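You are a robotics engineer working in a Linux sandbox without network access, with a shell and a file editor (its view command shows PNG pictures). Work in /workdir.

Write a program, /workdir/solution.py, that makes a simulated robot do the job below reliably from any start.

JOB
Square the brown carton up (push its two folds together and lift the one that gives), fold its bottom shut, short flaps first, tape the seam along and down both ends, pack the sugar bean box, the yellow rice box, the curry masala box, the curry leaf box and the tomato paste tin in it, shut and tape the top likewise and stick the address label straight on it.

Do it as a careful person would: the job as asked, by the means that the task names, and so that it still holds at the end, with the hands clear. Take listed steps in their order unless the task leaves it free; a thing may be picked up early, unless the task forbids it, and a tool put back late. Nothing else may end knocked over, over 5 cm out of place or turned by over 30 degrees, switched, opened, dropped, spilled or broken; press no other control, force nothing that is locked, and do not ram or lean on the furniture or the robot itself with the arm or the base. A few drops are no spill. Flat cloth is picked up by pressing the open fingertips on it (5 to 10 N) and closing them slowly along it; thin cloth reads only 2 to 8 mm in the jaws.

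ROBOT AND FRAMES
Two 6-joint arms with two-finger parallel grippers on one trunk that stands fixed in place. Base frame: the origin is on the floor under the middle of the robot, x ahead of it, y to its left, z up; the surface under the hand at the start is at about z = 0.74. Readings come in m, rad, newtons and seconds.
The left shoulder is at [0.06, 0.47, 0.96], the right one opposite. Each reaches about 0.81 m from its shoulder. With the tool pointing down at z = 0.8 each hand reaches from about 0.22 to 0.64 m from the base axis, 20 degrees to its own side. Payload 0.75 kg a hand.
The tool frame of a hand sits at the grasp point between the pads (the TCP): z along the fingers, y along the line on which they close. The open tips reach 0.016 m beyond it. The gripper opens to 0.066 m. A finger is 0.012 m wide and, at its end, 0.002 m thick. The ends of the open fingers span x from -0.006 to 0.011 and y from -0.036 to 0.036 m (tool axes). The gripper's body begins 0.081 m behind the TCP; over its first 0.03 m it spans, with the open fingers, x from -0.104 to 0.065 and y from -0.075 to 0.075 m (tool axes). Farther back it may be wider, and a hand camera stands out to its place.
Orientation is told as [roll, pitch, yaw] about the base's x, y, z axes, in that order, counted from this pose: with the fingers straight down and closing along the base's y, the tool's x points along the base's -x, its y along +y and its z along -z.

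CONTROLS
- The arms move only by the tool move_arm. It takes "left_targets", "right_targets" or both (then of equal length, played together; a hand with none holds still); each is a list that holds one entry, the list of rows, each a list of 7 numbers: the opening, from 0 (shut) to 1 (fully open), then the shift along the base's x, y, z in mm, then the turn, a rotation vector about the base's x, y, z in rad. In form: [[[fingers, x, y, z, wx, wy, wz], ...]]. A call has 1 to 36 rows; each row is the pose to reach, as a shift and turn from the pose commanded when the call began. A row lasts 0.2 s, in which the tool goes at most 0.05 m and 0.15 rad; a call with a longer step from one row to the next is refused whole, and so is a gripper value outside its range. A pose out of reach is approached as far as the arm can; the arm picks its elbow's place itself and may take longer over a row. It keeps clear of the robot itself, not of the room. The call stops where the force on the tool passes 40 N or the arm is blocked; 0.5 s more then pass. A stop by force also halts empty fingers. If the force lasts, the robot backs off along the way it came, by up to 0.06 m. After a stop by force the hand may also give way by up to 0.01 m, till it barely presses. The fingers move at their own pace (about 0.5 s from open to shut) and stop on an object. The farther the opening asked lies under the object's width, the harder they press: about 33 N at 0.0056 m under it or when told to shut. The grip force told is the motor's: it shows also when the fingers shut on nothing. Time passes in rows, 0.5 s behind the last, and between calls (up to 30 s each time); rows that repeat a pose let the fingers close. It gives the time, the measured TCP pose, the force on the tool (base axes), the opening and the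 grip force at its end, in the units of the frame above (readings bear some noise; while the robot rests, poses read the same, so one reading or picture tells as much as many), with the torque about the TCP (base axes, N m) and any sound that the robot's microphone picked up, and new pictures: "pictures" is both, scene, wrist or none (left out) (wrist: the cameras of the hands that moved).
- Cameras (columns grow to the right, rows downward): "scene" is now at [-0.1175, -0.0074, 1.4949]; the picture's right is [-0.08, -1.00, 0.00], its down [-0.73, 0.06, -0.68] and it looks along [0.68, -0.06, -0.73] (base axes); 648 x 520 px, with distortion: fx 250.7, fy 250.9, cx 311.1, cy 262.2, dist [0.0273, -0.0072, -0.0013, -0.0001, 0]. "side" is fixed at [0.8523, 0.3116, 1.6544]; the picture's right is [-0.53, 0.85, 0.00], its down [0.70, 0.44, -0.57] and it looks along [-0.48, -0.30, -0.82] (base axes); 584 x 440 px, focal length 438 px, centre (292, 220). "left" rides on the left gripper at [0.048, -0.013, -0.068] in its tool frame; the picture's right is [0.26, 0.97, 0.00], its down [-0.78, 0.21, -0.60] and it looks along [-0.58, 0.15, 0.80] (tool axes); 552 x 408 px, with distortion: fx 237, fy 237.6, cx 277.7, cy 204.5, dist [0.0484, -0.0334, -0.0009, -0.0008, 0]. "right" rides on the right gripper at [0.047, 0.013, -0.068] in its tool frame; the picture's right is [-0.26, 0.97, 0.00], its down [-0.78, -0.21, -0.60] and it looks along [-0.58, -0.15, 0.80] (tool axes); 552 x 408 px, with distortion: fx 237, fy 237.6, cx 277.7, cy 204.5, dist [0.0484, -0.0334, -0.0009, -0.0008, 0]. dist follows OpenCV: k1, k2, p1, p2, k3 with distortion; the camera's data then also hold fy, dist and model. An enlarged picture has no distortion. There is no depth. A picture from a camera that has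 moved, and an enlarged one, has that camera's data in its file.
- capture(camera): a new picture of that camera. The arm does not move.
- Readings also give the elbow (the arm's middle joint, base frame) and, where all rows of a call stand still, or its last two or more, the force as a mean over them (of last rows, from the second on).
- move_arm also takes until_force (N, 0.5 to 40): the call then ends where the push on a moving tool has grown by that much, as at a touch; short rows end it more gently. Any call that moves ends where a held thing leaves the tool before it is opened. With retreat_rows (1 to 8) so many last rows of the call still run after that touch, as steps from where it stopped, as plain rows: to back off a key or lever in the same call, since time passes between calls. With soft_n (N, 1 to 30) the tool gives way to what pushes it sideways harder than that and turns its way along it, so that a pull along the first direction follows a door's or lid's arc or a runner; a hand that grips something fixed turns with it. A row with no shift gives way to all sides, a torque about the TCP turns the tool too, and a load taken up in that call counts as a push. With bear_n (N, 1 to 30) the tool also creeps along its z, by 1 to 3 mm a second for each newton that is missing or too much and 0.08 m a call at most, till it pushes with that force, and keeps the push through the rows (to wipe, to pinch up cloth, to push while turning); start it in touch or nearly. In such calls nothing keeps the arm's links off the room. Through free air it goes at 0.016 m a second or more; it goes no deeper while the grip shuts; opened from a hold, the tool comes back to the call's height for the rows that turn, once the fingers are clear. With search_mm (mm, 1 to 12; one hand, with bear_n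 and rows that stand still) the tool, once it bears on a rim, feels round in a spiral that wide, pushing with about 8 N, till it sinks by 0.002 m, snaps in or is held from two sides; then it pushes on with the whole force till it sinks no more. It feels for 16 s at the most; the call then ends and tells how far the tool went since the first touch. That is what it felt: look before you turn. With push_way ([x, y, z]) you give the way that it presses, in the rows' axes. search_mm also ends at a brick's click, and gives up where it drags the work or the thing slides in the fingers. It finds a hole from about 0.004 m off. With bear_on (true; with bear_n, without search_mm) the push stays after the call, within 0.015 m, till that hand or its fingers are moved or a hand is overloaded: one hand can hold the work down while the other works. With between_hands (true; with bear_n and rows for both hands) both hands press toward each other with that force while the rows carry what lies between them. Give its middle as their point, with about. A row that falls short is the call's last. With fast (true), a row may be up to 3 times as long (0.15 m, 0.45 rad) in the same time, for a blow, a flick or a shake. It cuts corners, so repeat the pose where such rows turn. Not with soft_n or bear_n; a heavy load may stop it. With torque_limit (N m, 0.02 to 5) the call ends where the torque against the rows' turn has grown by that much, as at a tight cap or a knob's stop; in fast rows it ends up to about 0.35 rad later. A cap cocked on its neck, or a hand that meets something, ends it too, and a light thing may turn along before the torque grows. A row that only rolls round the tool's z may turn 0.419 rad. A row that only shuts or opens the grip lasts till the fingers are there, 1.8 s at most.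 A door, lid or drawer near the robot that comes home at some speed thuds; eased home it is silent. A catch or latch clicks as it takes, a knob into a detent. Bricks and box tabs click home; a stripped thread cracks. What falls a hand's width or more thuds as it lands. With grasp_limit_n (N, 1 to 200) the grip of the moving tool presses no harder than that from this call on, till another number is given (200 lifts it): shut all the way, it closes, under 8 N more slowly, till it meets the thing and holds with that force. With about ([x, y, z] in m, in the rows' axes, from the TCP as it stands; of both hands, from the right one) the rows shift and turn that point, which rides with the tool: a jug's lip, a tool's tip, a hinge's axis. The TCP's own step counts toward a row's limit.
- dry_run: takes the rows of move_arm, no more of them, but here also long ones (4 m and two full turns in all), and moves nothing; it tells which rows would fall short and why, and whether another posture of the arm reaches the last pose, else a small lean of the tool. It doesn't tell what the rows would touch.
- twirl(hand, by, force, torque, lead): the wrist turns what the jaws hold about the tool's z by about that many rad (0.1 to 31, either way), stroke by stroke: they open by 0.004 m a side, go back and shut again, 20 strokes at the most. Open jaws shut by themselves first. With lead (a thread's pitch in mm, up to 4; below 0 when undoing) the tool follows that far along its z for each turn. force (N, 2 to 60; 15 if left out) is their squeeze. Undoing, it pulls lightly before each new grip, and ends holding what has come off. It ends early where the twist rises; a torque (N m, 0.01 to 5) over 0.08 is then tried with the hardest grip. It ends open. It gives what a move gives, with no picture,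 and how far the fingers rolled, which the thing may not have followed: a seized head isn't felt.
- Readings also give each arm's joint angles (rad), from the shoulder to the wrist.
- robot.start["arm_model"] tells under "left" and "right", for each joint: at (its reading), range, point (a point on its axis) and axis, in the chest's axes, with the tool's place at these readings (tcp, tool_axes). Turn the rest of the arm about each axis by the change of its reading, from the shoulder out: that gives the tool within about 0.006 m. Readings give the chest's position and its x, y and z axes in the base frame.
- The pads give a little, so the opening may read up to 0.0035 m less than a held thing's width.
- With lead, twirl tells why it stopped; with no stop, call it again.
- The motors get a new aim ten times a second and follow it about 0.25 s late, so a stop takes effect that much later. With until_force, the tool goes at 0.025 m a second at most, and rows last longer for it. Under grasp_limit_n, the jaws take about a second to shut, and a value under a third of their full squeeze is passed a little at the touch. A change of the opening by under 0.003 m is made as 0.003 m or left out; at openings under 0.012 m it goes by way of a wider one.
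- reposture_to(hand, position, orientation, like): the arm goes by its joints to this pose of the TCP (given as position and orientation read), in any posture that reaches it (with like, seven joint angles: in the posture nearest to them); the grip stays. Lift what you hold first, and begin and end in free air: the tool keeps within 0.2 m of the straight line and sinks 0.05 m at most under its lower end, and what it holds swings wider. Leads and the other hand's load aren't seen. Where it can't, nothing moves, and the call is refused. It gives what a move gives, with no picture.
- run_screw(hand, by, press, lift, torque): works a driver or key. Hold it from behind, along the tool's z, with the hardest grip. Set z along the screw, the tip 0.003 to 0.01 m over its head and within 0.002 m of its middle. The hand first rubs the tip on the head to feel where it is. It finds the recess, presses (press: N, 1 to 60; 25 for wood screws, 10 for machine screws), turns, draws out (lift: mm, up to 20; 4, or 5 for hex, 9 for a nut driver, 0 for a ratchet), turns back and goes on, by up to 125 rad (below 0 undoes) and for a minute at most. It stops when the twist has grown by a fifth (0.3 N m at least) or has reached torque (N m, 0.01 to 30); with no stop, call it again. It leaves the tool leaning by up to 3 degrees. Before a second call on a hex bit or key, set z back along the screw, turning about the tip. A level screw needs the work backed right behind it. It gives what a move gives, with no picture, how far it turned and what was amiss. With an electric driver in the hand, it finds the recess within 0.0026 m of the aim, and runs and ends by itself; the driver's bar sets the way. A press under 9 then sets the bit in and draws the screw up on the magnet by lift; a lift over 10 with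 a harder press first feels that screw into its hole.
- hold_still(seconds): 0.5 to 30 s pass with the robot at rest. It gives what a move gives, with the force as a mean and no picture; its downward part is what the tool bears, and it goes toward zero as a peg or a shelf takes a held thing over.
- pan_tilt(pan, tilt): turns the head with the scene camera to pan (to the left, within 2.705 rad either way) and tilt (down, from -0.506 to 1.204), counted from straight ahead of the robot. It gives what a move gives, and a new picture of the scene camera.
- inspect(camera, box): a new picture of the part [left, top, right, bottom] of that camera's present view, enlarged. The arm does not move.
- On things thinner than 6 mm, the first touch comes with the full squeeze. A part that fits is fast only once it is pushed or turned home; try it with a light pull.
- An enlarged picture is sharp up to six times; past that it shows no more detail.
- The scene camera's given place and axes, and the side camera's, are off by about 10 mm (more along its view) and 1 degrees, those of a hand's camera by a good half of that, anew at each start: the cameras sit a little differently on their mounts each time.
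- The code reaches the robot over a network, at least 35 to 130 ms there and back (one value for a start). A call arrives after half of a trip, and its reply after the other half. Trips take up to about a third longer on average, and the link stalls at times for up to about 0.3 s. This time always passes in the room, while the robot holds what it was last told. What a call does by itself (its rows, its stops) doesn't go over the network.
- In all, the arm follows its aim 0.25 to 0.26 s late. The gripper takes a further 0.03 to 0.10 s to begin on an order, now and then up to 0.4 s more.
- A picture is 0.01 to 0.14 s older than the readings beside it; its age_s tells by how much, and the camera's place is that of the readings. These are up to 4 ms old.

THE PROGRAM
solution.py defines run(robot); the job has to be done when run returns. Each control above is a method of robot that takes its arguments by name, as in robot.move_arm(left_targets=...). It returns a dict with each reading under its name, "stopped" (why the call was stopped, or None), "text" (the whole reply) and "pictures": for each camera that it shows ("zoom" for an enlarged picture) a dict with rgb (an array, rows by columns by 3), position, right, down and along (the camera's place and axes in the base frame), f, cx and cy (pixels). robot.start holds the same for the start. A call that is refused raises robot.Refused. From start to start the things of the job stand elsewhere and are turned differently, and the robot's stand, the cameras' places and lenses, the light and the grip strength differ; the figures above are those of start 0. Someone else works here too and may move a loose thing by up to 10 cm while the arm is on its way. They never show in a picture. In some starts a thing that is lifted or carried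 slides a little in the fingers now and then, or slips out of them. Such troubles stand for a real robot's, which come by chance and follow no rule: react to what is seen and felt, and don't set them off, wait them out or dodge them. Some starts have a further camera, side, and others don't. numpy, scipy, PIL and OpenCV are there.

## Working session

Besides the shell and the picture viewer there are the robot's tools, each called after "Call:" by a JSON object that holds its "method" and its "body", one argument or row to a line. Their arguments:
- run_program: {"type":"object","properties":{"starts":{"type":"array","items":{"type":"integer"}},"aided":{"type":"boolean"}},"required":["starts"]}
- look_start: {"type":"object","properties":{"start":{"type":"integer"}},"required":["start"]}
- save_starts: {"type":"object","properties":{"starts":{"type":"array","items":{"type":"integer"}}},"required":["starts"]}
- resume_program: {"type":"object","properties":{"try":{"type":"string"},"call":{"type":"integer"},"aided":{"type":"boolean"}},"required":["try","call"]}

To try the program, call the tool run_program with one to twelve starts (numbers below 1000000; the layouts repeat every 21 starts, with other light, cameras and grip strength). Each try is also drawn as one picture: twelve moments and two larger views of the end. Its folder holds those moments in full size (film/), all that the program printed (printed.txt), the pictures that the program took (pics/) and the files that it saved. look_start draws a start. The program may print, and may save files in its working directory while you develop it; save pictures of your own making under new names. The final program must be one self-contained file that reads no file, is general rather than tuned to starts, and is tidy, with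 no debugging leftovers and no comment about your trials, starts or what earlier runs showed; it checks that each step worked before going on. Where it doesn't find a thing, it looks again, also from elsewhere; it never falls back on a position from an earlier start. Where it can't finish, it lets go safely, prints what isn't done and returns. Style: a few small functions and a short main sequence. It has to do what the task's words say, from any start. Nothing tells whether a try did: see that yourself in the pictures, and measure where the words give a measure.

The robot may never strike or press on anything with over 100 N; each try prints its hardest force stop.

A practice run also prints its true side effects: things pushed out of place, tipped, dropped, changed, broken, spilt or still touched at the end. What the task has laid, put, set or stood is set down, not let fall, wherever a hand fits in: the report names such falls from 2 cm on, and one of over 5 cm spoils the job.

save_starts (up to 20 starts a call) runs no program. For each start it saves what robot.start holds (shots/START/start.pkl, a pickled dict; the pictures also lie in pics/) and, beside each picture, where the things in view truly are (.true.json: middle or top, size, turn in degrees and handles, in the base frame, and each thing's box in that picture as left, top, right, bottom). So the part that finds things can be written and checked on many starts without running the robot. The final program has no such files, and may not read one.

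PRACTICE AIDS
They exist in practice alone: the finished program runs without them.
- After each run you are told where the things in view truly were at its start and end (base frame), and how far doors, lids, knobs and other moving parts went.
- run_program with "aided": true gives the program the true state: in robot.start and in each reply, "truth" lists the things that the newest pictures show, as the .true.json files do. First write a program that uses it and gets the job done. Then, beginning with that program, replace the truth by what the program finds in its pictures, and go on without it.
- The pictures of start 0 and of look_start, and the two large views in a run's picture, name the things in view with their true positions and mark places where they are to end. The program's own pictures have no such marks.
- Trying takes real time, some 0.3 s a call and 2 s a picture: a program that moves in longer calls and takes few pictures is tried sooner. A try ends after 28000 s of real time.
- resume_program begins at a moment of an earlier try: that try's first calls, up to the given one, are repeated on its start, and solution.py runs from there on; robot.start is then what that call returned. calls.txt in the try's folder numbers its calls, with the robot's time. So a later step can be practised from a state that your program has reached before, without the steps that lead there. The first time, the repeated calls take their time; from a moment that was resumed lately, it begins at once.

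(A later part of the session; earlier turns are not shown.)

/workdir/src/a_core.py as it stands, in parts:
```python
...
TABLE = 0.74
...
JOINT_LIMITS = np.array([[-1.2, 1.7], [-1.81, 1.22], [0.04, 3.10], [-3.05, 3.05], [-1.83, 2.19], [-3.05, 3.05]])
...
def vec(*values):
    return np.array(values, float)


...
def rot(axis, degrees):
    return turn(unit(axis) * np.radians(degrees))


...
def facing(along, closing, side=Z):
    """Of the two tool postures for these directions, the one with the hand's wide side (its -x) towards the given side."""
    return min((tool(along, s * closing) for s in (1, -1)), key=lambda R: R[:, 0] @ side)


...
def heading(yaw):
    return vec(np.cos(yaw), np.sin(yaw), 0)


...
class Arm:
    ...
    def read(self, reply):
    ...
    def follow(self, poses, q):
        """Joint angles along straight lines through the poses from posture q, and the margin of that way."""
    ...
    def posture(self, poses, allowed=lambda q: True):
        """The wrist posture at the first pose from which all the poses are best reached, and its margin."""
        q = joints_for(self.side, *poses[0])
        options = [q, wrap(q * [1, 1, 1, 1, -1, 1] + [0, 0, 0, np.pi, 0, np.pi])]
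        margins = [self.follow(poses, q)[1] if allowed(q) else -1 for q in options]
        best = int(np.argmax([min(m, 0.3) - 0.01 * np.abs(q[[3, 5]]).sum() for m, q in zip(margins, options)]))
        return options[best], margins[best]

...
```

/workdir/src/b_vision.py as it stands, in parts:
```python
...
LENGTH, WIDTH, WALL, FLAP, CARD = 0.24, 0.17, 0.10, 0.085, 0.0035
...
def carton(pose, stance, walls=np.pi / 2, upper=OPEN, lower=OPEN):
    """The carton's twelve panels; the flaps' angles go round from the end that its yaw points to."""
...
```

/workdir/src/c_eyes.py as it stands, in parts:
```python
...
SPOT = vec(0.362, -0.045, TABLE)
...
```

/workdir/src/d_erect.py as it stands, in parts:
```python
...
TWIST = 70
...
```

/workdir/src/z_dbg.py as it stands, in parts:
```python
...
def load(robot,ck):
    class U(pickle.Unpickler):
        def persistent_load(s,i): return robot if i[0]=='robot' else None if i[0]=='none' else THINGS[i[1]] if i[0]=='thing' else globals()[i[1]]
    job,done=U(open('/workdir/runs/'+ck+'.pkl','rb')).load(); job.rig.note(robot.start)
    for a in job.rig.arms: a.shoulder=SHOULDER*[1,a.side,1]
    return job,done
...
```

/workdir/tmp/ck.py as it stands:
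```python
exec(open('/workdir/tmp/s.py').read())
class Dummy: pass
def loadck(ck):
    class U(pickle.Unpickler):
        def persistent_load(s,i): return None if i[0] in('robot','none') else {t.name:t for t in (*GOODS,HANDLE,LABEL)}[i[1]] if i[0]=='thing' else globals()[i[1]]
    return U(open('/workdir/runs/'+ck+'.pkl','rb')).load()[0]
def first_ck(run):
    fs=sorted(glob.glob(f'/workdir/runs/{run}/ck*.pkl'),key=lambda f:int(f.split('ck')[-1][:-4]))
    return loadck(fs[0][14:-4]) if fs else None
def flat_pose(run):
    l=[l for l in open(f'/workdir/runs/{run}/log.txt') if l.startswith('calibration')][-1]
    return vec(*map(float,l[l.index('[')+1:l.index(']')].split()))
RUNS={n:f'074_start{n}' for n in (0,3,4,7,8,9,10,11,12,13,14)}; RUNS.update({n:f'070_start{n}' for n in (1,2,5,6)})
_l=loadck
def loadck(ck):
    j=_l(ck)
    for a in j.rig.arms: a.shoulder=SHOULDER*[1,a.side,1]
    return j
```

```bash
cd /workdir; cat > tmp/su.py <<'E'
exec(open('/workdir/tmp/ck.py').read())
import pickle
s=pickle.load(open(sorted(glob.glob('shots/*/start.pkl'))[0],'rb'))
print(np.array(s['arm_model']['left']['range'])); print(np.array(s['arm_model']['right']['range']).T)
def test(rig,carton):
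    left,right=rig.arms
    centre, yaw = vec(*carton[:2], TABLE), carton[2]
    u, n = heading(yaw), heading(yaw + np.pi / 2)
    stand = vec(np.clip(centre[0] - 0.07, 0.285, 0.345), SPOT[1] + 0.02, TABLE)
    def carried(arm, share, clear, twist=0):
        Q = rot(Z, (-90 - np.degrees(yaw)) * share + twist) @ rot(u, -90 * share)
        middle = centre + (stand - centre) * share + (SPOT - stand) * twist / TWIST
        up = clear + 0.136 * np.sin(share * np.pi / 2) + 0.0885 * np.cos(share * np.pi / 2)
        return middle + up * Z + Q @ (arm.side * u * (LENGTH + CARD) / 2 - 0.114 * n + height * Z), Q @ R
    for pitch, height in ((40,.035),(33, 0.035), (26, 0.035), (20, 0.03), (14, 0.025), (8, 0.02)):
        R = facing(rot(u, -pitch) @ n, u)
        steps = [(0, 0)] + [(share, 0.055 - 0.04 * share) for share in np.linspace(0, 1, 7)] + [(1, 0)]
        way = {arm: [(carried(arm, 0, 0)[0] - 0.06 * R[:, 2], R)] + [carried(arm, *step) for step in steps] for arm in rig.arms}
        twist = [carried(left, 1, 0, degrees) for degrees in np.linspace(0, TWIST, 10)]
        out=[]
        for arm,w in ((left,way[left]+twist),(right,way[right])):
            q,m=arm.posture(w); qs=np.array(arm.follow(w,q)[0])-arm.offset
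            mm=np.minimum(qs-JOINT_LIMITS[:,0],JOINT_LIMITS[:,1]-qs); k,j=np.unravel_index(mm.argmin(),mm.shape)
            out.append(f'{arm.name} {m:.2f} at pose {k} joint {j} q={qs[k,j]:.2f}')
        print(pitch,out)
for run,c in (('080_start25/ck117',(.388,.0191,-77.7)),('080_start27/ck107',(.3783,-.0743,-82.6)),('080_start31/ck117',(.3684,.0079,-88.8)),('080_start38/ck130',(.3456,.0554,-88.4))):
    j=loadck(run); print(run); test(j.rig,vec(c[0],c[1],np.radians(c[2])))
E
python3 tmp/su.py; grep -h -B2 "^pitch" runs/080*/log.txt runs/074*/log.txt | grep -E "see tube|pitch" | paste - - | sort -u | head -40
```

```text
[[-3.054  3.054]
 [-1.815  1.222]
 [ 0.     0.   ]
 [ 0.035  3.107]
 [-3.054  3.054]
 [-1.833  2.199]
 [-3.054  3.054]]
[[-3.054 -1.815  0.     0.035 -3.054 -1.833 -3.054]
 [ 3.054  1.222  0.     3.107  3.054  2.199  3.054]]
080_start25/ck117
40 ['left -0.04 at pose 8 joint 4 q=2.23', 'right 0.07 at pose 8 joint 4 q=2.12']
33 ['left 0.07 at pose 0 joint 0 q=1.63', 'right 0.17 at pose 8 joint 4 q=2.02']
26 ['left 0.04 at pose 0 joint 0 q=1.66', 'right 0.21 at pose 0 joint 0 q=1.49']
20 ['left 0.01 at pose 0 joint 0 q=1.69', 'right 0.18 at pose 0 joint 0 q=1.52']
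14 ['left -0.01 at pose 0 joint 0 q=1.71', 'right 0.15 at pose 0 joint 0 q=1.55']
8 ['left -0.02 at pose 0 joint 0 q=1.72', 'right 0.13 at pose 0 joint 0 q=1.57']
080_start27/ck107
40 ['left 0.02 at pose 8 joint 4 q=2.17', 'right 0.11 at pose 8 joint 4 q=2.08']
33 ['left 0.06 at pose 0 joint 0 q=1.64', 'right 0.17 at pose 0 joint 0 q=1.53']
26 ['left 0.03 at pose 0 joint 0 q=1.67', 'right 0.10 at pose 0 joint 0 q=1.60']
20 ['left 0.01 at pose 0 joint 0 q=1.69', 'right 0.06 at pose 0 joint 0 q=1.64']
14 ['left -0.01 at pose 0 joint 0 q=1.71', 'right 0.02 at pose 0 joint 0 q=1.68']
8 ['left -0.02 at pose 0 joint 0 q=1.72', 'right -0.03 at pose 1 joint 5 q=3.08']
080_start31/ck117
40 ['left 0.06 at pose 8 joint 4 q=2.13', 'right 0.10 at pose 8 joint 4 q=2.09']
33 ['left 0.06 at pose 0 joint 0 q=1.64', 'right 0.08 at pose 0 joint 0 q=1.62']
26 ['left 0.02 at pose 0 joint 0 q=1.68', 'right 0.04 at pose 0 joint 0 q=1.66']
20 ['left -0.01 at pose 0 joint 0 q=1.71', 'right 0.01 at pose 0 joint 0 q=1.69']
14 ['left -0.04 at pose 0 joint 0 q=1.74', 'right -0.01 at pose 0 joint 0 q=1.71']
8 ['left -0.05 at pose 0 joint 0 q=1.75', 'right -0.03 at pose 0 joint 0 q=1.73']
080_start38/ck130
40 ['left 0.02 at pose 0 joint 0 q=1.68', 'right 0.06 at pose 0 joint 0 q=1.64']
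33 ['left -0.05 at pose 0 joint 0 q=1.75', 'right 0.01 at pose 0 joint 0 q=1.69']
26 ['left -0.10 at pose 0 joint 0 q=1.80', 'right -0.03 at pose 0 joint 0 q=1.73']
20 ['left -0.13 at pose 0 joint 0 q=1.83', 'right -0.05 at pose 0 joint 0 q=1.75']
14 ['left -0.15 at pose 0 joint 0 q=1.85', 'right -0.07 at pose 0 joint 0 q=1.77']
8 ['left -0.17 at pose 0 joint 0 q=1.87', 'right -0.09 at pose 0 joint 0 q=1.79']
see tube [ 0.377  -0.0351] [-81.5  92.7] 0.85 	pitch 33 0.14 0.17
see tube [ 0.3782 -0.0742] [-82.5] 0.91 	pitch 8 -0.02 -0.03
see tube [ 0.3783 -0.0742] [-82.6] 0.91 	pitch 8 -0.02 -0.03
see tube [ 0.3783 -0.0744] [-82.5] 0.93 	pitch 8 -0.02 -0.03
see tube [ 0.3847 -0.058 ] [-88.6] 0.88 	pitch 33 0.1 0.14
see tube [ 0.3985 -0.0078] [-73.7  93.9] 0.95 	pitch 26 0.17 0.27
see tube [ 0.5061 -0.0362] [-85.8] 0.94 	pitch 26 0.12 0.23
see tube [ 0.5108 -0.0003] [-91.8  99.8] 0.81 (0, -0.07, 0)	pitch 20 0.23 0.35
see tube [0.326  0.0029] [-85.5 104.3] 0.88 	pitch 33 0.21 0.27
see tube [0.3456 0.0555] [-88.3] 0.95 	pitch 8 -0.17 -0.09
see tube [0.3456 0.0555] [-88.4] 0.93 	pitch 8 -0.17 -0.09
see tube [0.3456 0.0555] [-88.4] 0.95 	pitch 8 -0.17 -0.09
see tube [0.3685 0.0077] [-88.7] 0.89 	pitch 8 -0.05 -0.03
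see tube [0.3685 0.0078] [-88.7] 0.89 	pitch 8 -0.05 -0.03
see tube [0.3685 0.0079] [-88.7] 0.89 	pitch 8 -0.05 -0.03
see tube [0.385  0.0364] [-87.7  99.2] 0.91 	pitch 26 0.21 0.32
see tube [0.388  0.0188] [-77.6] 0.93 	pitch 8 -0.02 0.14
see tube [0.388  0.0189] [-77.6] 0.93 	pitch 8 -0.02 0.14
see tube [0.388 0.019] [-77.7] 0.93 	pitch 8 -0.02 0.13
see tube [0.4026 0.0341] [-76.5  92.8] 0.95 	pitch 26 0.17 0.24
see tube [0.4351 0.077 ] [-90.5] 0.95 	pitch 26 0.1 0.2
see tube [0.4356 0.0868] [-87.7] 0.93 	pitch 20 0.16 0.18
see tube [0.4457 0.099 ] [-87.9] 0.92 	pitch 20 0.23 0.2
see tube [0.477  0.0399] [-103.4] 0.96 	pitch 20 0.22 0.19
```

```bash
cd /workdir; ls runs/080_start30 | head -30; ls runs | tail -40 | tr '\n' ' '; for r in $(ls -d runs/07[4-9]* runs/080_start30); do grep -h "^JOINT_LIMITS" $r/solution.py 2>/dev/null | cut -c1-50 | sed "s|^|$r |"; done | awk '{print substr($1,6,3), $4,$5}' | uniq; ls -la | head -40
```

```text
calls.txt
ck133.pkl
ck154.pkl
ck167.pkl
ck57.pkl
film
film.png
fit133.png
fit134.png
fit155.png
fit167.png
fit168.png
fit178.png
fit224.png
fit236.png
fit312.png
fit324.png
gun196.png
gun198.png
gun266.png
gun270.png
gun353.png
gun357.png
log.txt
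pics
printed.txt
solution.py
v079_hand.pkl
v133_box.pkl
v134_box.pkl
074_start0 074_start10 074_start11 074_start12 074_start13 074_start14 074_start16 074_start3 074_start4 074_start7 074_start8 074_start9 075_start15 075_start16 075_start17 075_start18 075_start19 076_start0 076_start10 076_start4 076_start9 077_start10 077_start15 077_start16 077_start17 077_start4 077_start9 078_start3 079_start3 080_start25 080_start27 080_start30 080_start31 080_start34 080_start35 080_start36 080_start37 080_start38 080_start39 080_start40 074 np.array([[-3.05, 3.05],
075 np.array([[-3.05, 3.05],
076 np.array([[-1.2, 1.7],
077 np.array([[-1.2, 1.7],
078 np.array([[-1.2, 1.7],
079 np.array([[-1.2, 1.7],
080 np.array([[-1.2, 1.7],
total 180
drwxr-xr-x  10 agent agent  4096 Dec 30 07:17 .
drwxr-xr-x  22 root  root   4096 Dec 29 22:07 ..
drwxr-xr-x   2 agent agent  4096 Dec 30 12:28 __pycache__
-rwxr-xr-x   1 agent agent   266 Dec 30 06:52 b.sh
-rw-r--r--   1 agent agent   683 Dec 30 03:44 crop.py
drwxr-xr-x   3 agent agent  4096 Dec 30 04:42 dev
-rwxr-xr-x   1 agent agent   177 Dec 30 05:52 final.sh
-rwxr-xr-x   1 agent agent   160 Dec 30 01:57 l.sh
-rw-r--r--   1 agent agent  1517 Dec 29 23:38 mont.py
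-rw-r--r--   1 agent agent   875 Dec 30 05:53 names.py
drwxr-xr-x   2 agent agent  4096 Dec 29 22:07 pics
drwxr-xr-x 130 agent agent  4096 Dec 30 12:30 runs
drwxr-xr-x  22 agent agent  4096 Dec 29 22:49 shots
-rw-r--r--   1 agent agent 98940 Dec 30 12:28 solution.py
drwxr-xr-x   2 agent agent  4096 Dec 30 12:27 src
drwxr-xr-x   3 agent agent  4096 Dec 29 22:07 start0
-rwxr-xr-x   1 agent agent   267 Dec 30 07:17 sum.sh
drwxr-xr-x   2 agent agent  4096 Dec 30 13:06 tmp
-rw-r--r--   1 agent agent   506 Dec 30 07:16 walls.py
```

```bash
cd /workdir; for s in 30 40; do echo == $s; n=$(grep -n "TROUBLE.*posture" runs/080_start$s/log.txt | head -1 | cut -d: -f1); sed -n "$((n-14)),$((n+6))p" runs/080_start$s/log.txt | cut -c1-230; done
```

```text
== 30
  199 (-0.016, -0.04, 3) [  1.  -0. -12.] [-8.  9. -0.] 
  200 (0.016, -0.04, 3) [-17.  -6. -10.] [-11.   9.   0.] r
  201 (0.016, -0.04, 3) [-13.  -6. -11.] [-11.   9.  -1.] 
  202 (0.016, -0.012, 3) [-13.  -4.  -3.] [ 1. -8. -9.] r
  203 (0.011, 0.001, 5) [-6. -0. -2.] [ 3. -8. -8.] 
  204 (0.013, 0.007, 8) [-8. -0. -7.] [-8. 10.  2.] 
  205 (0.02, -0.011, 10) [-17.  -4.  -9.] [-10.  10.  -1.] r
  206 (0.02, -0.011, 10) [-17.  -4. -20.] [-10.   9.   0.] r
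  207 (0.08, -0.011, 10) [-40.  -7. -11.] [-15.  10.   0.] r
[208]  text: ['heard: snap']
  211 (0.08, -0.011, 10) [-6.  2. -0.] [ 0. -4. -8.] 
  212 (0.08, -0.011, 10) [ -9.   1. -11.] [-6.  9.  0.] 
  213 (0.16, -0.011, 15) [-50.   4.  11.] [-15.  10.   6.] 
[214]  STOP stopped in row 14 (right hand): the arm was blocked; the commanded pose is now the measured one
[218] TROUBLE the right arm did not reach its posture tape_shut:1540 put_back:1428 sweep:364
[218]  l p[0.332 0.419 1.047] dp[ 2 -1 -3] dR[-0.   0.3  0.1] f[ 4 -2  0] w0.0659 q[ 0.2 -0.3  1.9  0.   1.5  0.2]
[218]  r p[ 0.396 -0.4    1.022] dp[-10   0 -11] dR[ 0.2  1.5 -4.4] f[ 6  1 -3] w0.0219 q[ 0.3 -0.5  2.3 -0.2  0.5 -2.3]
[219]  fbf=90 ftf=1 kbf=90 ktf=1 kw=92 lbf=90 rbf=92 ([0.308, -0.057, 0.876], 0.0, 90)
[220]  text: ['heard: thud']
see upturned [0.3122 0.0274] [179.9  86.9  14.9] 0.85 (0, 0, 0.07)
[224]  fbf=90 kbf=90 ktf=1 kw=92 lbf=90 rbf=92 rw=88 ([0.308, -0.057, 0.876], 0.0, 90)
== 40
  174 (0.016, -0.04, 3) [-15.  -6. -11.] [-11.   7.  -1.] 
  175 (0.016, -0.04, 3) [-10.  -6. -10.] [-11.   8.  -1.] r
  176 (0.016, -0.012, 3) [-10.  -4.  -9.] [ 1. -7. -9.] 
  177 (0.011, 0.001, 5) [-6. -1. -1.] [ 3. -8. -8.] 
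  178 (0.013, 0.007, 8) [-9. -3. -9.] [-8.  9.  1.] 
  179 (0.02, -0.011, 10) [-16.  -5.  -9.] [-11.   8.  -1.] r
  180 (0.02, -0.011, 10) [-16.  -5. -18.] [-9.  6. -2.] r
  181 (0.08, -0.011, 10) [-40.  -8. -14.] [-15.   9.  -2.] 
  185 (0.08, -0.011, 10) [-8. -1. -0.] [-1. -3. -8.] 
  186 (0.08, -0.011, 10) [-10.  -1.  -9.] [-6.  8. -1.] 
[187]  text: ['heard: snap']
  187 (0.16, -0.011, 15) [-46.   4.  10.] [-13.   8.   4.] 
  188 (0.24, -0.011, 25) [-53.  15.  39.] [-14.   3.  13.] 
[190]  STOP stopped in row 5 (left hand): the force on the tool passed its limit at 40 N (the readings are from after the stop); the commanded
[194] TROUBLE the right arm did not reach its posture tape_shut:1540 put_back:1428 sweep:364
[194]  l p[0.331 0.419 1.048] dp[ 1 -1 -2] dR[-0.1  0.4  0.2] f[ 4 -1  1] w0.0659 q[ 0.2 -0.3  1.9  0.   1.5  0.2]
[194]  r p[ 0.432 -0.407  1.049] dp[26 -7 16] dR[-1.1 -0.2  6.7] f[ 7  1 -3] w0.0216 q[ 0.1 -0.4  2.2  0.3  0.6 -3. ]
[195]  fbf=47 ftf=1 kbf=53 kw=92 lbf=88 rbf=94 rw=88 ([0.239, -0.188, 0.876], -62.0, 90)
[196]  text: ['heard: thud']
see upturned [ 0.3205 -0.1474] [118.7  95.   53.8] 0.94 (-0.4, -0.07, -0.07)
[200]  fbf=47 ftf=1 kbf=53 kw=92 lbf=88 rbf=94 rw=88 ([0.239, -0.188, 0.876], -62.0, 90)
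```

```bash
cd /workdir; grep -A8 "^BEFORE_WALL\|^UP_FAR\|^FAR_" runs/074_start0/solution.py | head -14; grep -A22 "^def start_tape" runs/074_start0/solution.py | grep -v "#D"; for r in 080_start30 080_start40 080_start34 080_start35 080_start39 079_start3; do echo == $r; grep -E "^gun \[|^  [0-9]+ \((-0.016|0.016|0.011|0.013|0.02|0.08)," runs/$r/log.txt | cut -c1-70 | head -26 | awk '{printf "%s\n",$0}' | grep -v "(-0.016" | cut -d' ' -f3- | sed 's/  */ /g' | head -22 | paste - - ; done
```

```text
def start_tape(rig, box, gun):
    """Roll the tape up the far wall and onto the seam, while the left hand holds the flaps."""
    p, R = gun.upright(box, -0.04, -0.046, 3)
    rig.sweep(gun.arm, joints_for(gun.arm.side, vec(p[0] - 0.05, p[1] - 0.17, max(p[2] + 0.04, 1.08)), R))
    gun.measure()
    rig.go(gun.arm, *gun.upright(box, -0.04, -0.046, 3), speed=0.1, free=True)
    rig.settle(gun.arm)
    if gun.measure() < 0.3:
        raise Failed('the tape gun does not sit right in the hand')
    heard = roll(gun, box, ON_FAR_WALL)
    if 'rip' not in heard or 'snap' in heard:
        raise Failed('the tape did not take hold')


def finish_tape(rig, box, gun):
    """Roll the tape along the seam and down the near wall and cut it; the left hand makes way and pins the carton."""
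    left = rig.left
    pin, R = by_tip(box.at(-0.03, 0.058, 0.0025), facing(-Z - 0.4 * box.w - 0.1 * box.m, box.m, box.w), 0)
    rig.shift(left, 0.05 * Z, speed=0.06)
    rig.shift(left, 0.2 * box.w + 0.04 * Z)
    rig.glide(left, pin + 0.06 * Z + 0.17 * box.w + 0.08 * box.m, R)
    heard = roll(gun, box, ON_SEAM)
    rig.go(left, pin + 0.03 * Z, free=True)
== 080_start30
-0.5 -1.5] [-0. -2.2 -0. ] 0.33	 0.5 1.1] [-0.1 0.6 -0.2] 0.69
200 (0.016, -0.04, 3) [-17. -6. -10.] [-11. 9. 0.] r	201 (0.016, -0.04, 3) [-13. -6. -11.] [-11. 9. -1.] 
202 (0.016, -0.012, 3) [-13. -4. -3.] [ 1. -8. -9.] r	203 (0.011, 0.001, 5) [-6. -0. -2.] [ 3. -8. -8.] 
204 (0.013, 0.007, 8) [-8. -0. -7.] [-8. 10. 2.] 	205 (0.02, -0.011, 10) [-17. -4. -9.] [-10. 10. -1.] r
206 (0.02, -0.011, 10) [-17. -4. -20.] [-10. 9. 0.] r	207 (0.08, -0.011, 10) [-40. -7. -11.] [-15. 10. 0.] r
211 (0.08, -0.011, 10) [-6. 2. -0.] [ 0. -4. -8.] 	212 (0.08, -0.011, 10) [ -9. 1. -11.] [-6. 9. 0.] 
-0.1 0.8] [-0. -2.2 -0. ] 0.38	 1. 1.6] [0.2 1.4 0.2] 0.45
272 (0.016, -0.04, 3) [-15. -10. -18.] [-16. 10. 0.] 	273 (0.016, -0.04, 3) [-12. -11. -17.] [-12. 6. -2.] 
274 (0.016, -0.012, 3) [-12. -10. -2.] [ 0. -6. -7.] r	275 (0.011, 0.001, 5) [-5. -8. -0.] [-3. 1. -3.] 
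276 (0.013, 0.007, 8) [-7. -4. -0.] [-4. 2. -1.] r	277 (0.02, -0.011, 10) [-18. -9. -14.] [-15. 12. 2.] r
278 (0.02, -0.011, 10) [-18. -10. -24.] [-15. 10. 1.] 	279 (0.08, -0.011, 10) [-50. -17. -13.] [-21. 11. 2.] 
== 080_start40
2.7 0.5 -0.3] [-0. -0.1 -0. ] 0.42	1.6 -0.1 -2. ] [ 0. 1. -0.] 0.64
174 (0.016, -0.04, 3) [-15. -6. -11.] [-11. 7. -1.] 	175 (0.016, -0.04, 3) [-10. -6. -10.] [-11. 8. -1.] r
176 (0.016, -0.012, 3) [-10. -4. -9.] [ 1. -7. -9.] 	177 (0.011, 0.001, 5) [-6. -1. -1.] [ 3. -8. -8.] 
178 (0.013, 0.007, 8) [-9. -3. -9.] [-8. 9. 1.] 	179 (0.02, -0.011, 10) [-16. -5. -9.] [-11. 8. -1.] r
180 (0.02, -0.011, 10) [-16. -5. -18.] [-9. 6. -2.] r	181 (0.08, -0.011, 10) [-40. -8. -14.] [-15. 9. -2.] 
185 (0.08, -0.011, 10) [-8. -1. -0.] [-1. -3. -8.] 	186 (0.08, -0.011, 10) [-10. -1. -9.] [-6. 8. -1.] 
== 080_start34
0.6 3. ] [ 0.2 -0.4 0.1] 0.46	 -0.2 0.5] [-0. -1.6 -0.3] 0.74
179 (0.016, -0.04, 3) [-18. -4. -0.] [-9. 8. -1.] r	180 (0.016, -0.04, 3) [-16. -4. -0.] [-10. 8. -1.] 
181 (0.016, -0.012, 3) [-14. -4. -3.] [-1. -8. -9.] r	182 (0.011, 0.001, 5) [-6. -0. -1.] [ 1. -6. -8.] 
183 (0.013, 0.007, 8) [-2. 0. 1.] [-5. 8. -0.] 	184 (0.02, -0.011, 10) [-9. 3. 18.] [-4. 6. 7.] r
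185 (0.08, -0.011, 10) [-7. 5. 19.] [-3. 7. 7.] r	189 (0.08, -0.011, 10) [-6. 5. 19.] [-2. 5. 6.] 
1. 5.9] [ 0. -2. -0.1] 0.4	1.6 -0.3 -1.6] [ 0. 0.9 -0.3] 0.72
428 (0.016, -0.04, 3) [-21. -4. 0.] [-12. 9. -3.] r	429 (0.016, -0.012, 3) [-20. -7. -1.] [-5. -0. -8.] r
430 (0.011, 0.001, 5) [-10. -3. 1.] [-4. -0. -8.] r	431 (0.013, 0.007, 8) [1. 3. 3.] [-6. 8. -1.] 
432 (0.02, -0.011, 10) [-4. 8. 19.] [-5. 6. 6.] 	433 (0.08, -0.011, 10) [-7. 8. 19.] [-5. 7. 6.] rr
437 (0.08, -0.011, 10) [-5. 8. 20.] [-2. 5. 4.] 	
== 080_start35
1.5 0.4 -0.1] [-0.1 -1.6 -0.1] 0.36	1.6 -0.1 -1.6] [0.1 1. 0.1] 0.76
174 (0.016, -0.04, 3) [-19. -5. 2.] [-12. 9. -2.] r	175 (0.016, -0.04, 3) [-17. -5. 1.] [-11. 8. -1.] 
176 (0.016, -0.012, 3) [-15. -6. -3.] [ 1. -9. -10.] r	177 (0.011, 0.001, 5) [-6. -2. 0.] [ 4. -7. -6.] 
178 (0.013, 0.007, 8) [-2. 1. 4.] [-7. 10. 3.] 	179 (0.02, -0.011, 10) [-4. 4. 20.] [-5. 8. 7.] r
180 (0.08, -0.011, 10) [-6. 6. 20.] [-5. 8. 7.] rr	184 (0.08, -0.011, 10) [-4. 5. 20.] [-3. 5. 4.] 
== 080_start39
1.3 3. ] [-0.1 -1.3 -0. ] 0.35	 0. -0.9] [-0.1 0.6 -0.1] 0.59
239 (0.016, -0.04, 3) [-19. -6. -3.] [-11. 9. -1.] r	240 (0.016, -0.04, 3) [-18. -6. -3.] [-10. 7. -2.] 
241 (0.016, -0.012, 3) [-16. -4. -0.] [ 0. -10. -10.] r	242 (0.011, 0.001, 5) [-7. -1. 2.] [ 3. -10. -10.] 
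243 (0.013, 0.007, 8) [-10. 0. -4.] [-8. 11. 0.] 	244 (0.02, -0.011, 10) [-17. -0. 10.] [-8. 8. 5.] 
245 (0.02, -0.011, 10) [-19. -0. 7.] [-8. 7. 4.] 	246 (0.08, -0.011, 10) [-28. -4. -10.] [-11. 10. 0.] 
250 (0.08, -0.011, 10) [-9. 1. 1.] [ 0. -5. -7.] 	251 (0.08, -0.011, 10) [-10. 0. -8.] [-6. 9. 0.] 
1.1 4. ] [ 0. -3. -0.] 0.4	0.4 1.5] [-0.1 0.1 -0. ] 0.4
306 (0.016, -0.04, 3) [-12. -16. -12.] [-6. 1. -8.] r	307 (0.016, -0.04, 3) [ -6. -14. -16.] [-15. 8. -2.] 
308 (0.016, -0.012, 3) [ -7. -18. -12.] [-9. 2. -8.] r	309 (0.011, 0.001, 5) [ -1. -21. -20.] [-7. 1. -8.] 
310 (0.013, 0.007, 8) [ -4. -13. -15.] [-3. 0. -8.] r	313 (0.02, -0.011, 10) [ 0. 4. 20.] [ 5. -7. 4.] 
== 079_start3
0.6 1.7] [-0.1 -3.2 0. ] 0.45	0.1 0.1] [0.1 1.2 0. ] 0.84
422 (0.016, -0.046, 3) [-23. -4. 3.] [-11. 9. -3.] r	423 (0.016, -0.012, 3) [-22. -5. 5.] [-6. 1. -6.] r
424 (0.011, 0.001, 5) [-2. 1. 7.] [-1. 0. -7.] 	425 (0.013, 0.007, 8) [-0. -0. 1.] [-5. 10. -2.] 
426 (0.02, -0.011, 10) [-6. 6. 17.] [-5. 7. 4.] r	427 (0.08, -0.011, 10) [-7. 7. 18.] [-4. 7. 4.] rr
431 (0.08, -0.011, 10) [-6. 7. 18.] [-2. 5. 0.] 	
```

```bash
cd /workdir; sed -n 200,216p runs/080_start30/calls.txt | cut -c1-110; ls runs/080_start30/film runs/080_start30/pics | tr '\n' ' ' | cut -c1-1500
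```

```text
200 323.5 s move_arm
201 324.5 s move_arm
202 326.1 s move_arm
203 327.3 s move_arm
204 328.5 s move_arm
205 329.9 s move_arm
206 331.1 s move_arm
207 333.5 s move_arm
208 335.1 s move_arm
209 336.9 s move_arm
210 340.8 s reposture_to
211 341.9 s move_arm
212 343.1 s move_arm
213 346.5 s move_arm
214 349.9 s move_arm
215 351.5 s move_arm
216 353.4 s reposture_to
runs/080_start30/film: 00_0s.png 01_24s.png 02_68s.png 03_92s.png 04_116s.png 05_170s.png 06_217s.png 07_313s.png 08_381s.png 09_470s.png 10_642s.png 11_648s.png  runs/080_start30/pics: 000_left.json 000_left.png 000_right.json 000_right.png 000_scene.json 000_scene.png 000_side.json 000_side.png 003_zoom.json 003_zoom.png 004_zoom.json 004_zoom.png 007_left.json 007_left.png 009_left.json 009_left.png 011_left.json 011_left.png 013_left.json 013_left.png 016_left.json 016_left.png 018_left.json 018_left.png 021_left.json 021_left.png 023_left.json 023_left.png 025_left.json 025_left.png 028_left.json 028_left.png 030_left.json 030_left.png 032_left.json 032_left.png 036_right.json 036_right.png 038_right.json 038_right.png 040_right.json 040_right.png 043_right.json 043_right.png 045_right.json 045_right.png 047_right.json 047_right.png 050_right.json 050_right.png 052_right.json 052_right.png 054_right.json 054_right.png 057_right.json 057_right.png 059_right.json 059_right.png 061_right.json 061_right.png 064_zoom.json 064_zoom.png 067_zoom.json 067_zoom.png 069_zoom.json 069_zoom.png 072_left.json 072_left.png 074_zoom.json 074_zoom.png 075_zoom.json 075_zoom.png 076_zoom.json 076_zoom.png 077_zoom.json 077_zoom.png 078_zoom.json 078_zoom.png 079_zoom.json 079_zoom.png 080_zoom.json 080_zoom.png 081_zoom.json 081_zoom.png 082_zoom.json 082_zoom.png 083_zoom.json 083_zoom.png 084_zoom.json 084_zoom.png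 085_zoom.json 085_zoom.png 086_zoom.json 086_zoom.png 092_left.json 092
```

```bash
cd /workdir; for s in 15 16 17 18 19; do echo == $s; grep -E "TROUBLE|STOP|REFUSED|FAILED" -A2 runs/075_start$s/log.txt | grep -vE "^--" | cut -c1-170 | head -7; done; grep -h -o "q\[.*\]" runs/080*/log.txt runs/074*/log.txt | tr -d 'q[]' | awk '{print $1}' | sort -n | uniq -c | tr '\n' ' '
```

```text
== 15
== 16
== 17
[88] TROUBLE the left arm did not reach its posture take_stock:1697 __init__:1616 seek:1623 seek:853 from_above:847 glance:838 sweep:364
[88]  l p[0.038 0.518 0.97 ] dp[-37  55 -17] dR[  9.1  18.3 -41.3] f[0 0 1] w0.0659 q[-2.  -0.3  2.5 -0.   1.9 -0.1]
[88]  r p[ 0.33  -0.42   1.049] dp[ 0  0 -1] dR[-0.1  0.4 -0. ] f[1 0 0] w0.0659 q[ 0.2 -0.3  1.9 -0.   1.5  0.2]
[181] TROUBLE the left arm did not reach its posture take_stock:1697 __init__:1616 seek:1623 seek:853 from_above:847 glance:838 sweep:364
[181]  l p[0.038 0.519 0.969] dp[-37  55 -18] dR[  9.3  18.4 -41.5] f[0 0 0] w0.0659 q[-2.  -0.3  2.5 -0.   1.9 -0.1]
[181]  r p[ 0.33  -0.419  1.048] dp[ 0  0 -2] dR[-0.3  0.2 -0.2] f[1 1 0] w0.0659 q[ 0.2 -0.3  1.9 -0.   1.5  0.2]
FAILED finding the things the left arm did not reach its posture
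== 18
== 19
      2 -0.2       5 -0.1       6 -0.       2 0.      12 0.1     104 0.2      30 0.3      60 0.4      51 0.5      88 0.6      72 0.7      92 0.8      71 0.9      54 1.       5 1.1      43 1.2      14 1.3      14 1.4      13 1.5       2 1.6 
```

```bash
cd /workdir; for s in 36; do echo == $s; n=$(grep -n "checkpoint.*squaring" runs/080_start$s/log.txt | head -1 | cut -d: -f1); sed -n "$((n-3)),$((n+16))p" runs/080_start$s/log.txt | cut -c1-200; done; python3 - <<'E'
import cv2,glob,numpy as np
fs=sorted(glob.glob('/workdir/runs/080_start36/film/*.png')); print([f.split('/')[-1] for f in fs]); im=cv2.imread(fs[-1]); print(im.shape)
E
```

```text
== 36
[127]  fbf=0 ftf=0 kbf=0 ktf=0 kw=45 rbf=0 rtf=0 rw=135 ([0.51, -0.052, 0.742], -87.0, 0)
see tube [ 0.506  -0.0364] [-85.9] 0.94 
[132]  kbf=0 kw=87 lbf=0 lw=93 rbf=0 rtf=0 rw=93 ([0.51, -0.05, 0.742], -87.0, 0)
checkpoint 132 squaring the carton up 190 cpu 8
see tube [ 0.5061 -0.0362] [-85.8] 0.94 
[133]  kbf=0 kw=87 lbf=0 lw=93 rbf=0 rtf=0 rw=93 ([0.51, -0.05, 0.742], -87.0, 0)
pitch 26 0.12 0.23
[143] pinch l p[0.385 0.076 0.863] dp[ 1 -1 -1] dR[-0.5 -0.1  0.1] f[-1  5  2] w0.0026 q[ 1.2  0.6  1.7 -1.4  1.1  2.3]
[143] pinch r p[ 0.403 -0.166  0.861] dp[ 2  0 -2] dR[ 0.2  0.1 -0.3] f[-2 -2  3] w0.0026 q[ 1.1  0.4  2.2 -1.8  0.9  2.6]
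[144] stood l p[0.381 0.097 0.994] dp[1 0 4] dR[-0.4 -0.4 -0.1] f[10 -9  8] w0.0022 q[0.7 0.8 0.6 0.3 2.  0.8]
[144] stood r p[ 0.381 -0.149  0.995] dp[ 1 -2  5] dR[ 0.1 -0.6 -0.4] f[3 1 3] w0.0026 q[0.7 0.6 1.  0.3 1.9 0.7]
checkpoint 151 standing it up 224 cpu 9
see upturned [ 0.2936 -0.1275] [137.2  70.    4.4] 0.66 (-0.4, -0.07, -0.07)
see upturned [ 0.2972 -0.1188] [142.4  71.1   0. ] 0.66 (-0.4, -0.07, -0.07)
[155] TROUBLE the carton in the expected shape was not found fold_short:1245 see:986 seek:871
[155]  l p[0.335 0.418 1.048] dp[ 5 -2 -2] dR[ 0.  -0.   0.2] f[ 7 -2  2] w0.0333 q[ 0.2 -0.3  1.9 -0.   1.5  0.2]
[155]  r p[ 0.331 -0.419  1.048] dp[ 1  1 -2] dR[-0.1  0.7 -0.1] f[2 1 0] w0.0333 q[ 0.2 -0.3  1.9  0.   1.5  0.2]
[156]  fbf=0 ftf=2 kbf=0 ktf=-1 kw=113 lbf=0 rbf=-1 ([0.339, -0.082, 0.876], 2.0, 90)
see upturned [ 0.297  -0.1191] [137.2  69.4   0. ] 0.66 (-0.4, -0.07, -0.07)
see upturned [ 0.2985 -0.1177] [143.1  71.1  -8.1] 0.66 (-0.4, -0.07, -0.07)
['00_0s.png', '01_17s.png', '02_40s.png', '03_57s.png', '04_74s.png', '05_94s.png', '06_125s.png', '07_150s.png', '08_183s.png', '09_219s.png', '10_259s.png', '11_276s.png']
(400, 640, 3)
```

```bash
cd /workdir; python3 - <<'E'
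import cv2,glob,numpy as np
fs=sorted(glob.glob('/workdir/runs/080_start36/film/*.png'))
ims=[cv2.imread(fs[i]) for i in (8,9)]
p=sorted(glob.glob('/workdir/runs/080_start36/pics/*_scene.png')); print(p[-4:])
s=cv2.imread(p[-3]); s=cv2.resize(s[130:430,80:560],(640,400))
z=cv2.resize(cv2.imread(sorted(glob.glob('/workdir/runs/080_start36/fit*.png'))[2]),(640,400))
cv2.imwrite('tmp/m.png',np.vstack([np.hstack(ims),np.hstack([s,z])]))
E
sed -n 140,152p runs/080_start36/calls.txt | cut -c1-100; grep -E "^see upturned" -m1 -A1 runs/080_start{30,34,35,39,40}/log.txt | cut -c1-200
```

```text
['/workdir/runs/080_start36/pics/000_scene.png', '/workdir/runs/080_start36/pics/186_scene.png', '/workdir/runs/080_start36/pics/192_scene.png', '/workdir/runs/080_start36/pics/198_scene.png']
140 200.2 s move_arm
141 201.8 s move_arm
142 203.3 s move_arm
143 205.5 s move_arm
144 210.5 s move_arm
145 212.0 s move_arm
146 213.3 s move_arm
147 214.9 s reposture_to
148 219.3 s move_arm
149 220.7 s move_arm
150 222.1 s move_arm
151 224.4 s reposture_to
152 224.5 s inspect
runs/080_start30/log.txt:see upturned [ 0.361  -0.0464] [158.7   0.9   1.6] 0.86 
runs/080_start30/log.txt-[155]  fbf=1 ftf=0 kbf=0 kw=90 lbf=0 rbf=0 rw=90 ([0.329, -0.125, 0.876], -21.0, 90)
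--
runs/080_start34/log.txt:see upturned [ 0.3438 -0.0534] [152.3   0.5  -0.5] 0.82 
runs/080_start34/log.txt-[135]  fbf=0 ftf=-1 kbf=-1 lbf=0 rbf=-0 rtf=0 rw=98 ([0.324, -0.14, 0.876], -27.0, 90)
--
runs/080_start35/log.txt:see upturned [ 0.36   -0.0485] [160.2   2.    1.3] 0.84 
runs/080_start35/log.txt-[128]  fbf=0 ftf=0 kbf=0 kw=90 rbf=1 rw=90 ([0.329, -0.128, 0.876], -20.0, 90)
--
runs/080_start39/log.txt:see upturned [ 0.3617 -0.041 ] [158.7   0.7   1.1] 0.84 
runs/080_start39/log.txt-[173]  fbf=0 ftf=1 kbf=0 kw=89 lbf=-0 rbf=1 rw=91 ([0.336, -0.123, 0.876], -21.0, 90)
--
runs/080_start40/log.txt:see upturned [ 0.359  -0.0484] [162.   -1.4   1.1] 0.89 
runs/080_start40/log.txt-[127]  fbf=0 ftf=0 kbf=0 kw=92 lbf=-0 rbf=-1 rw=88 ([0.325, -0.134, 0.876], -19.0, 90)
```

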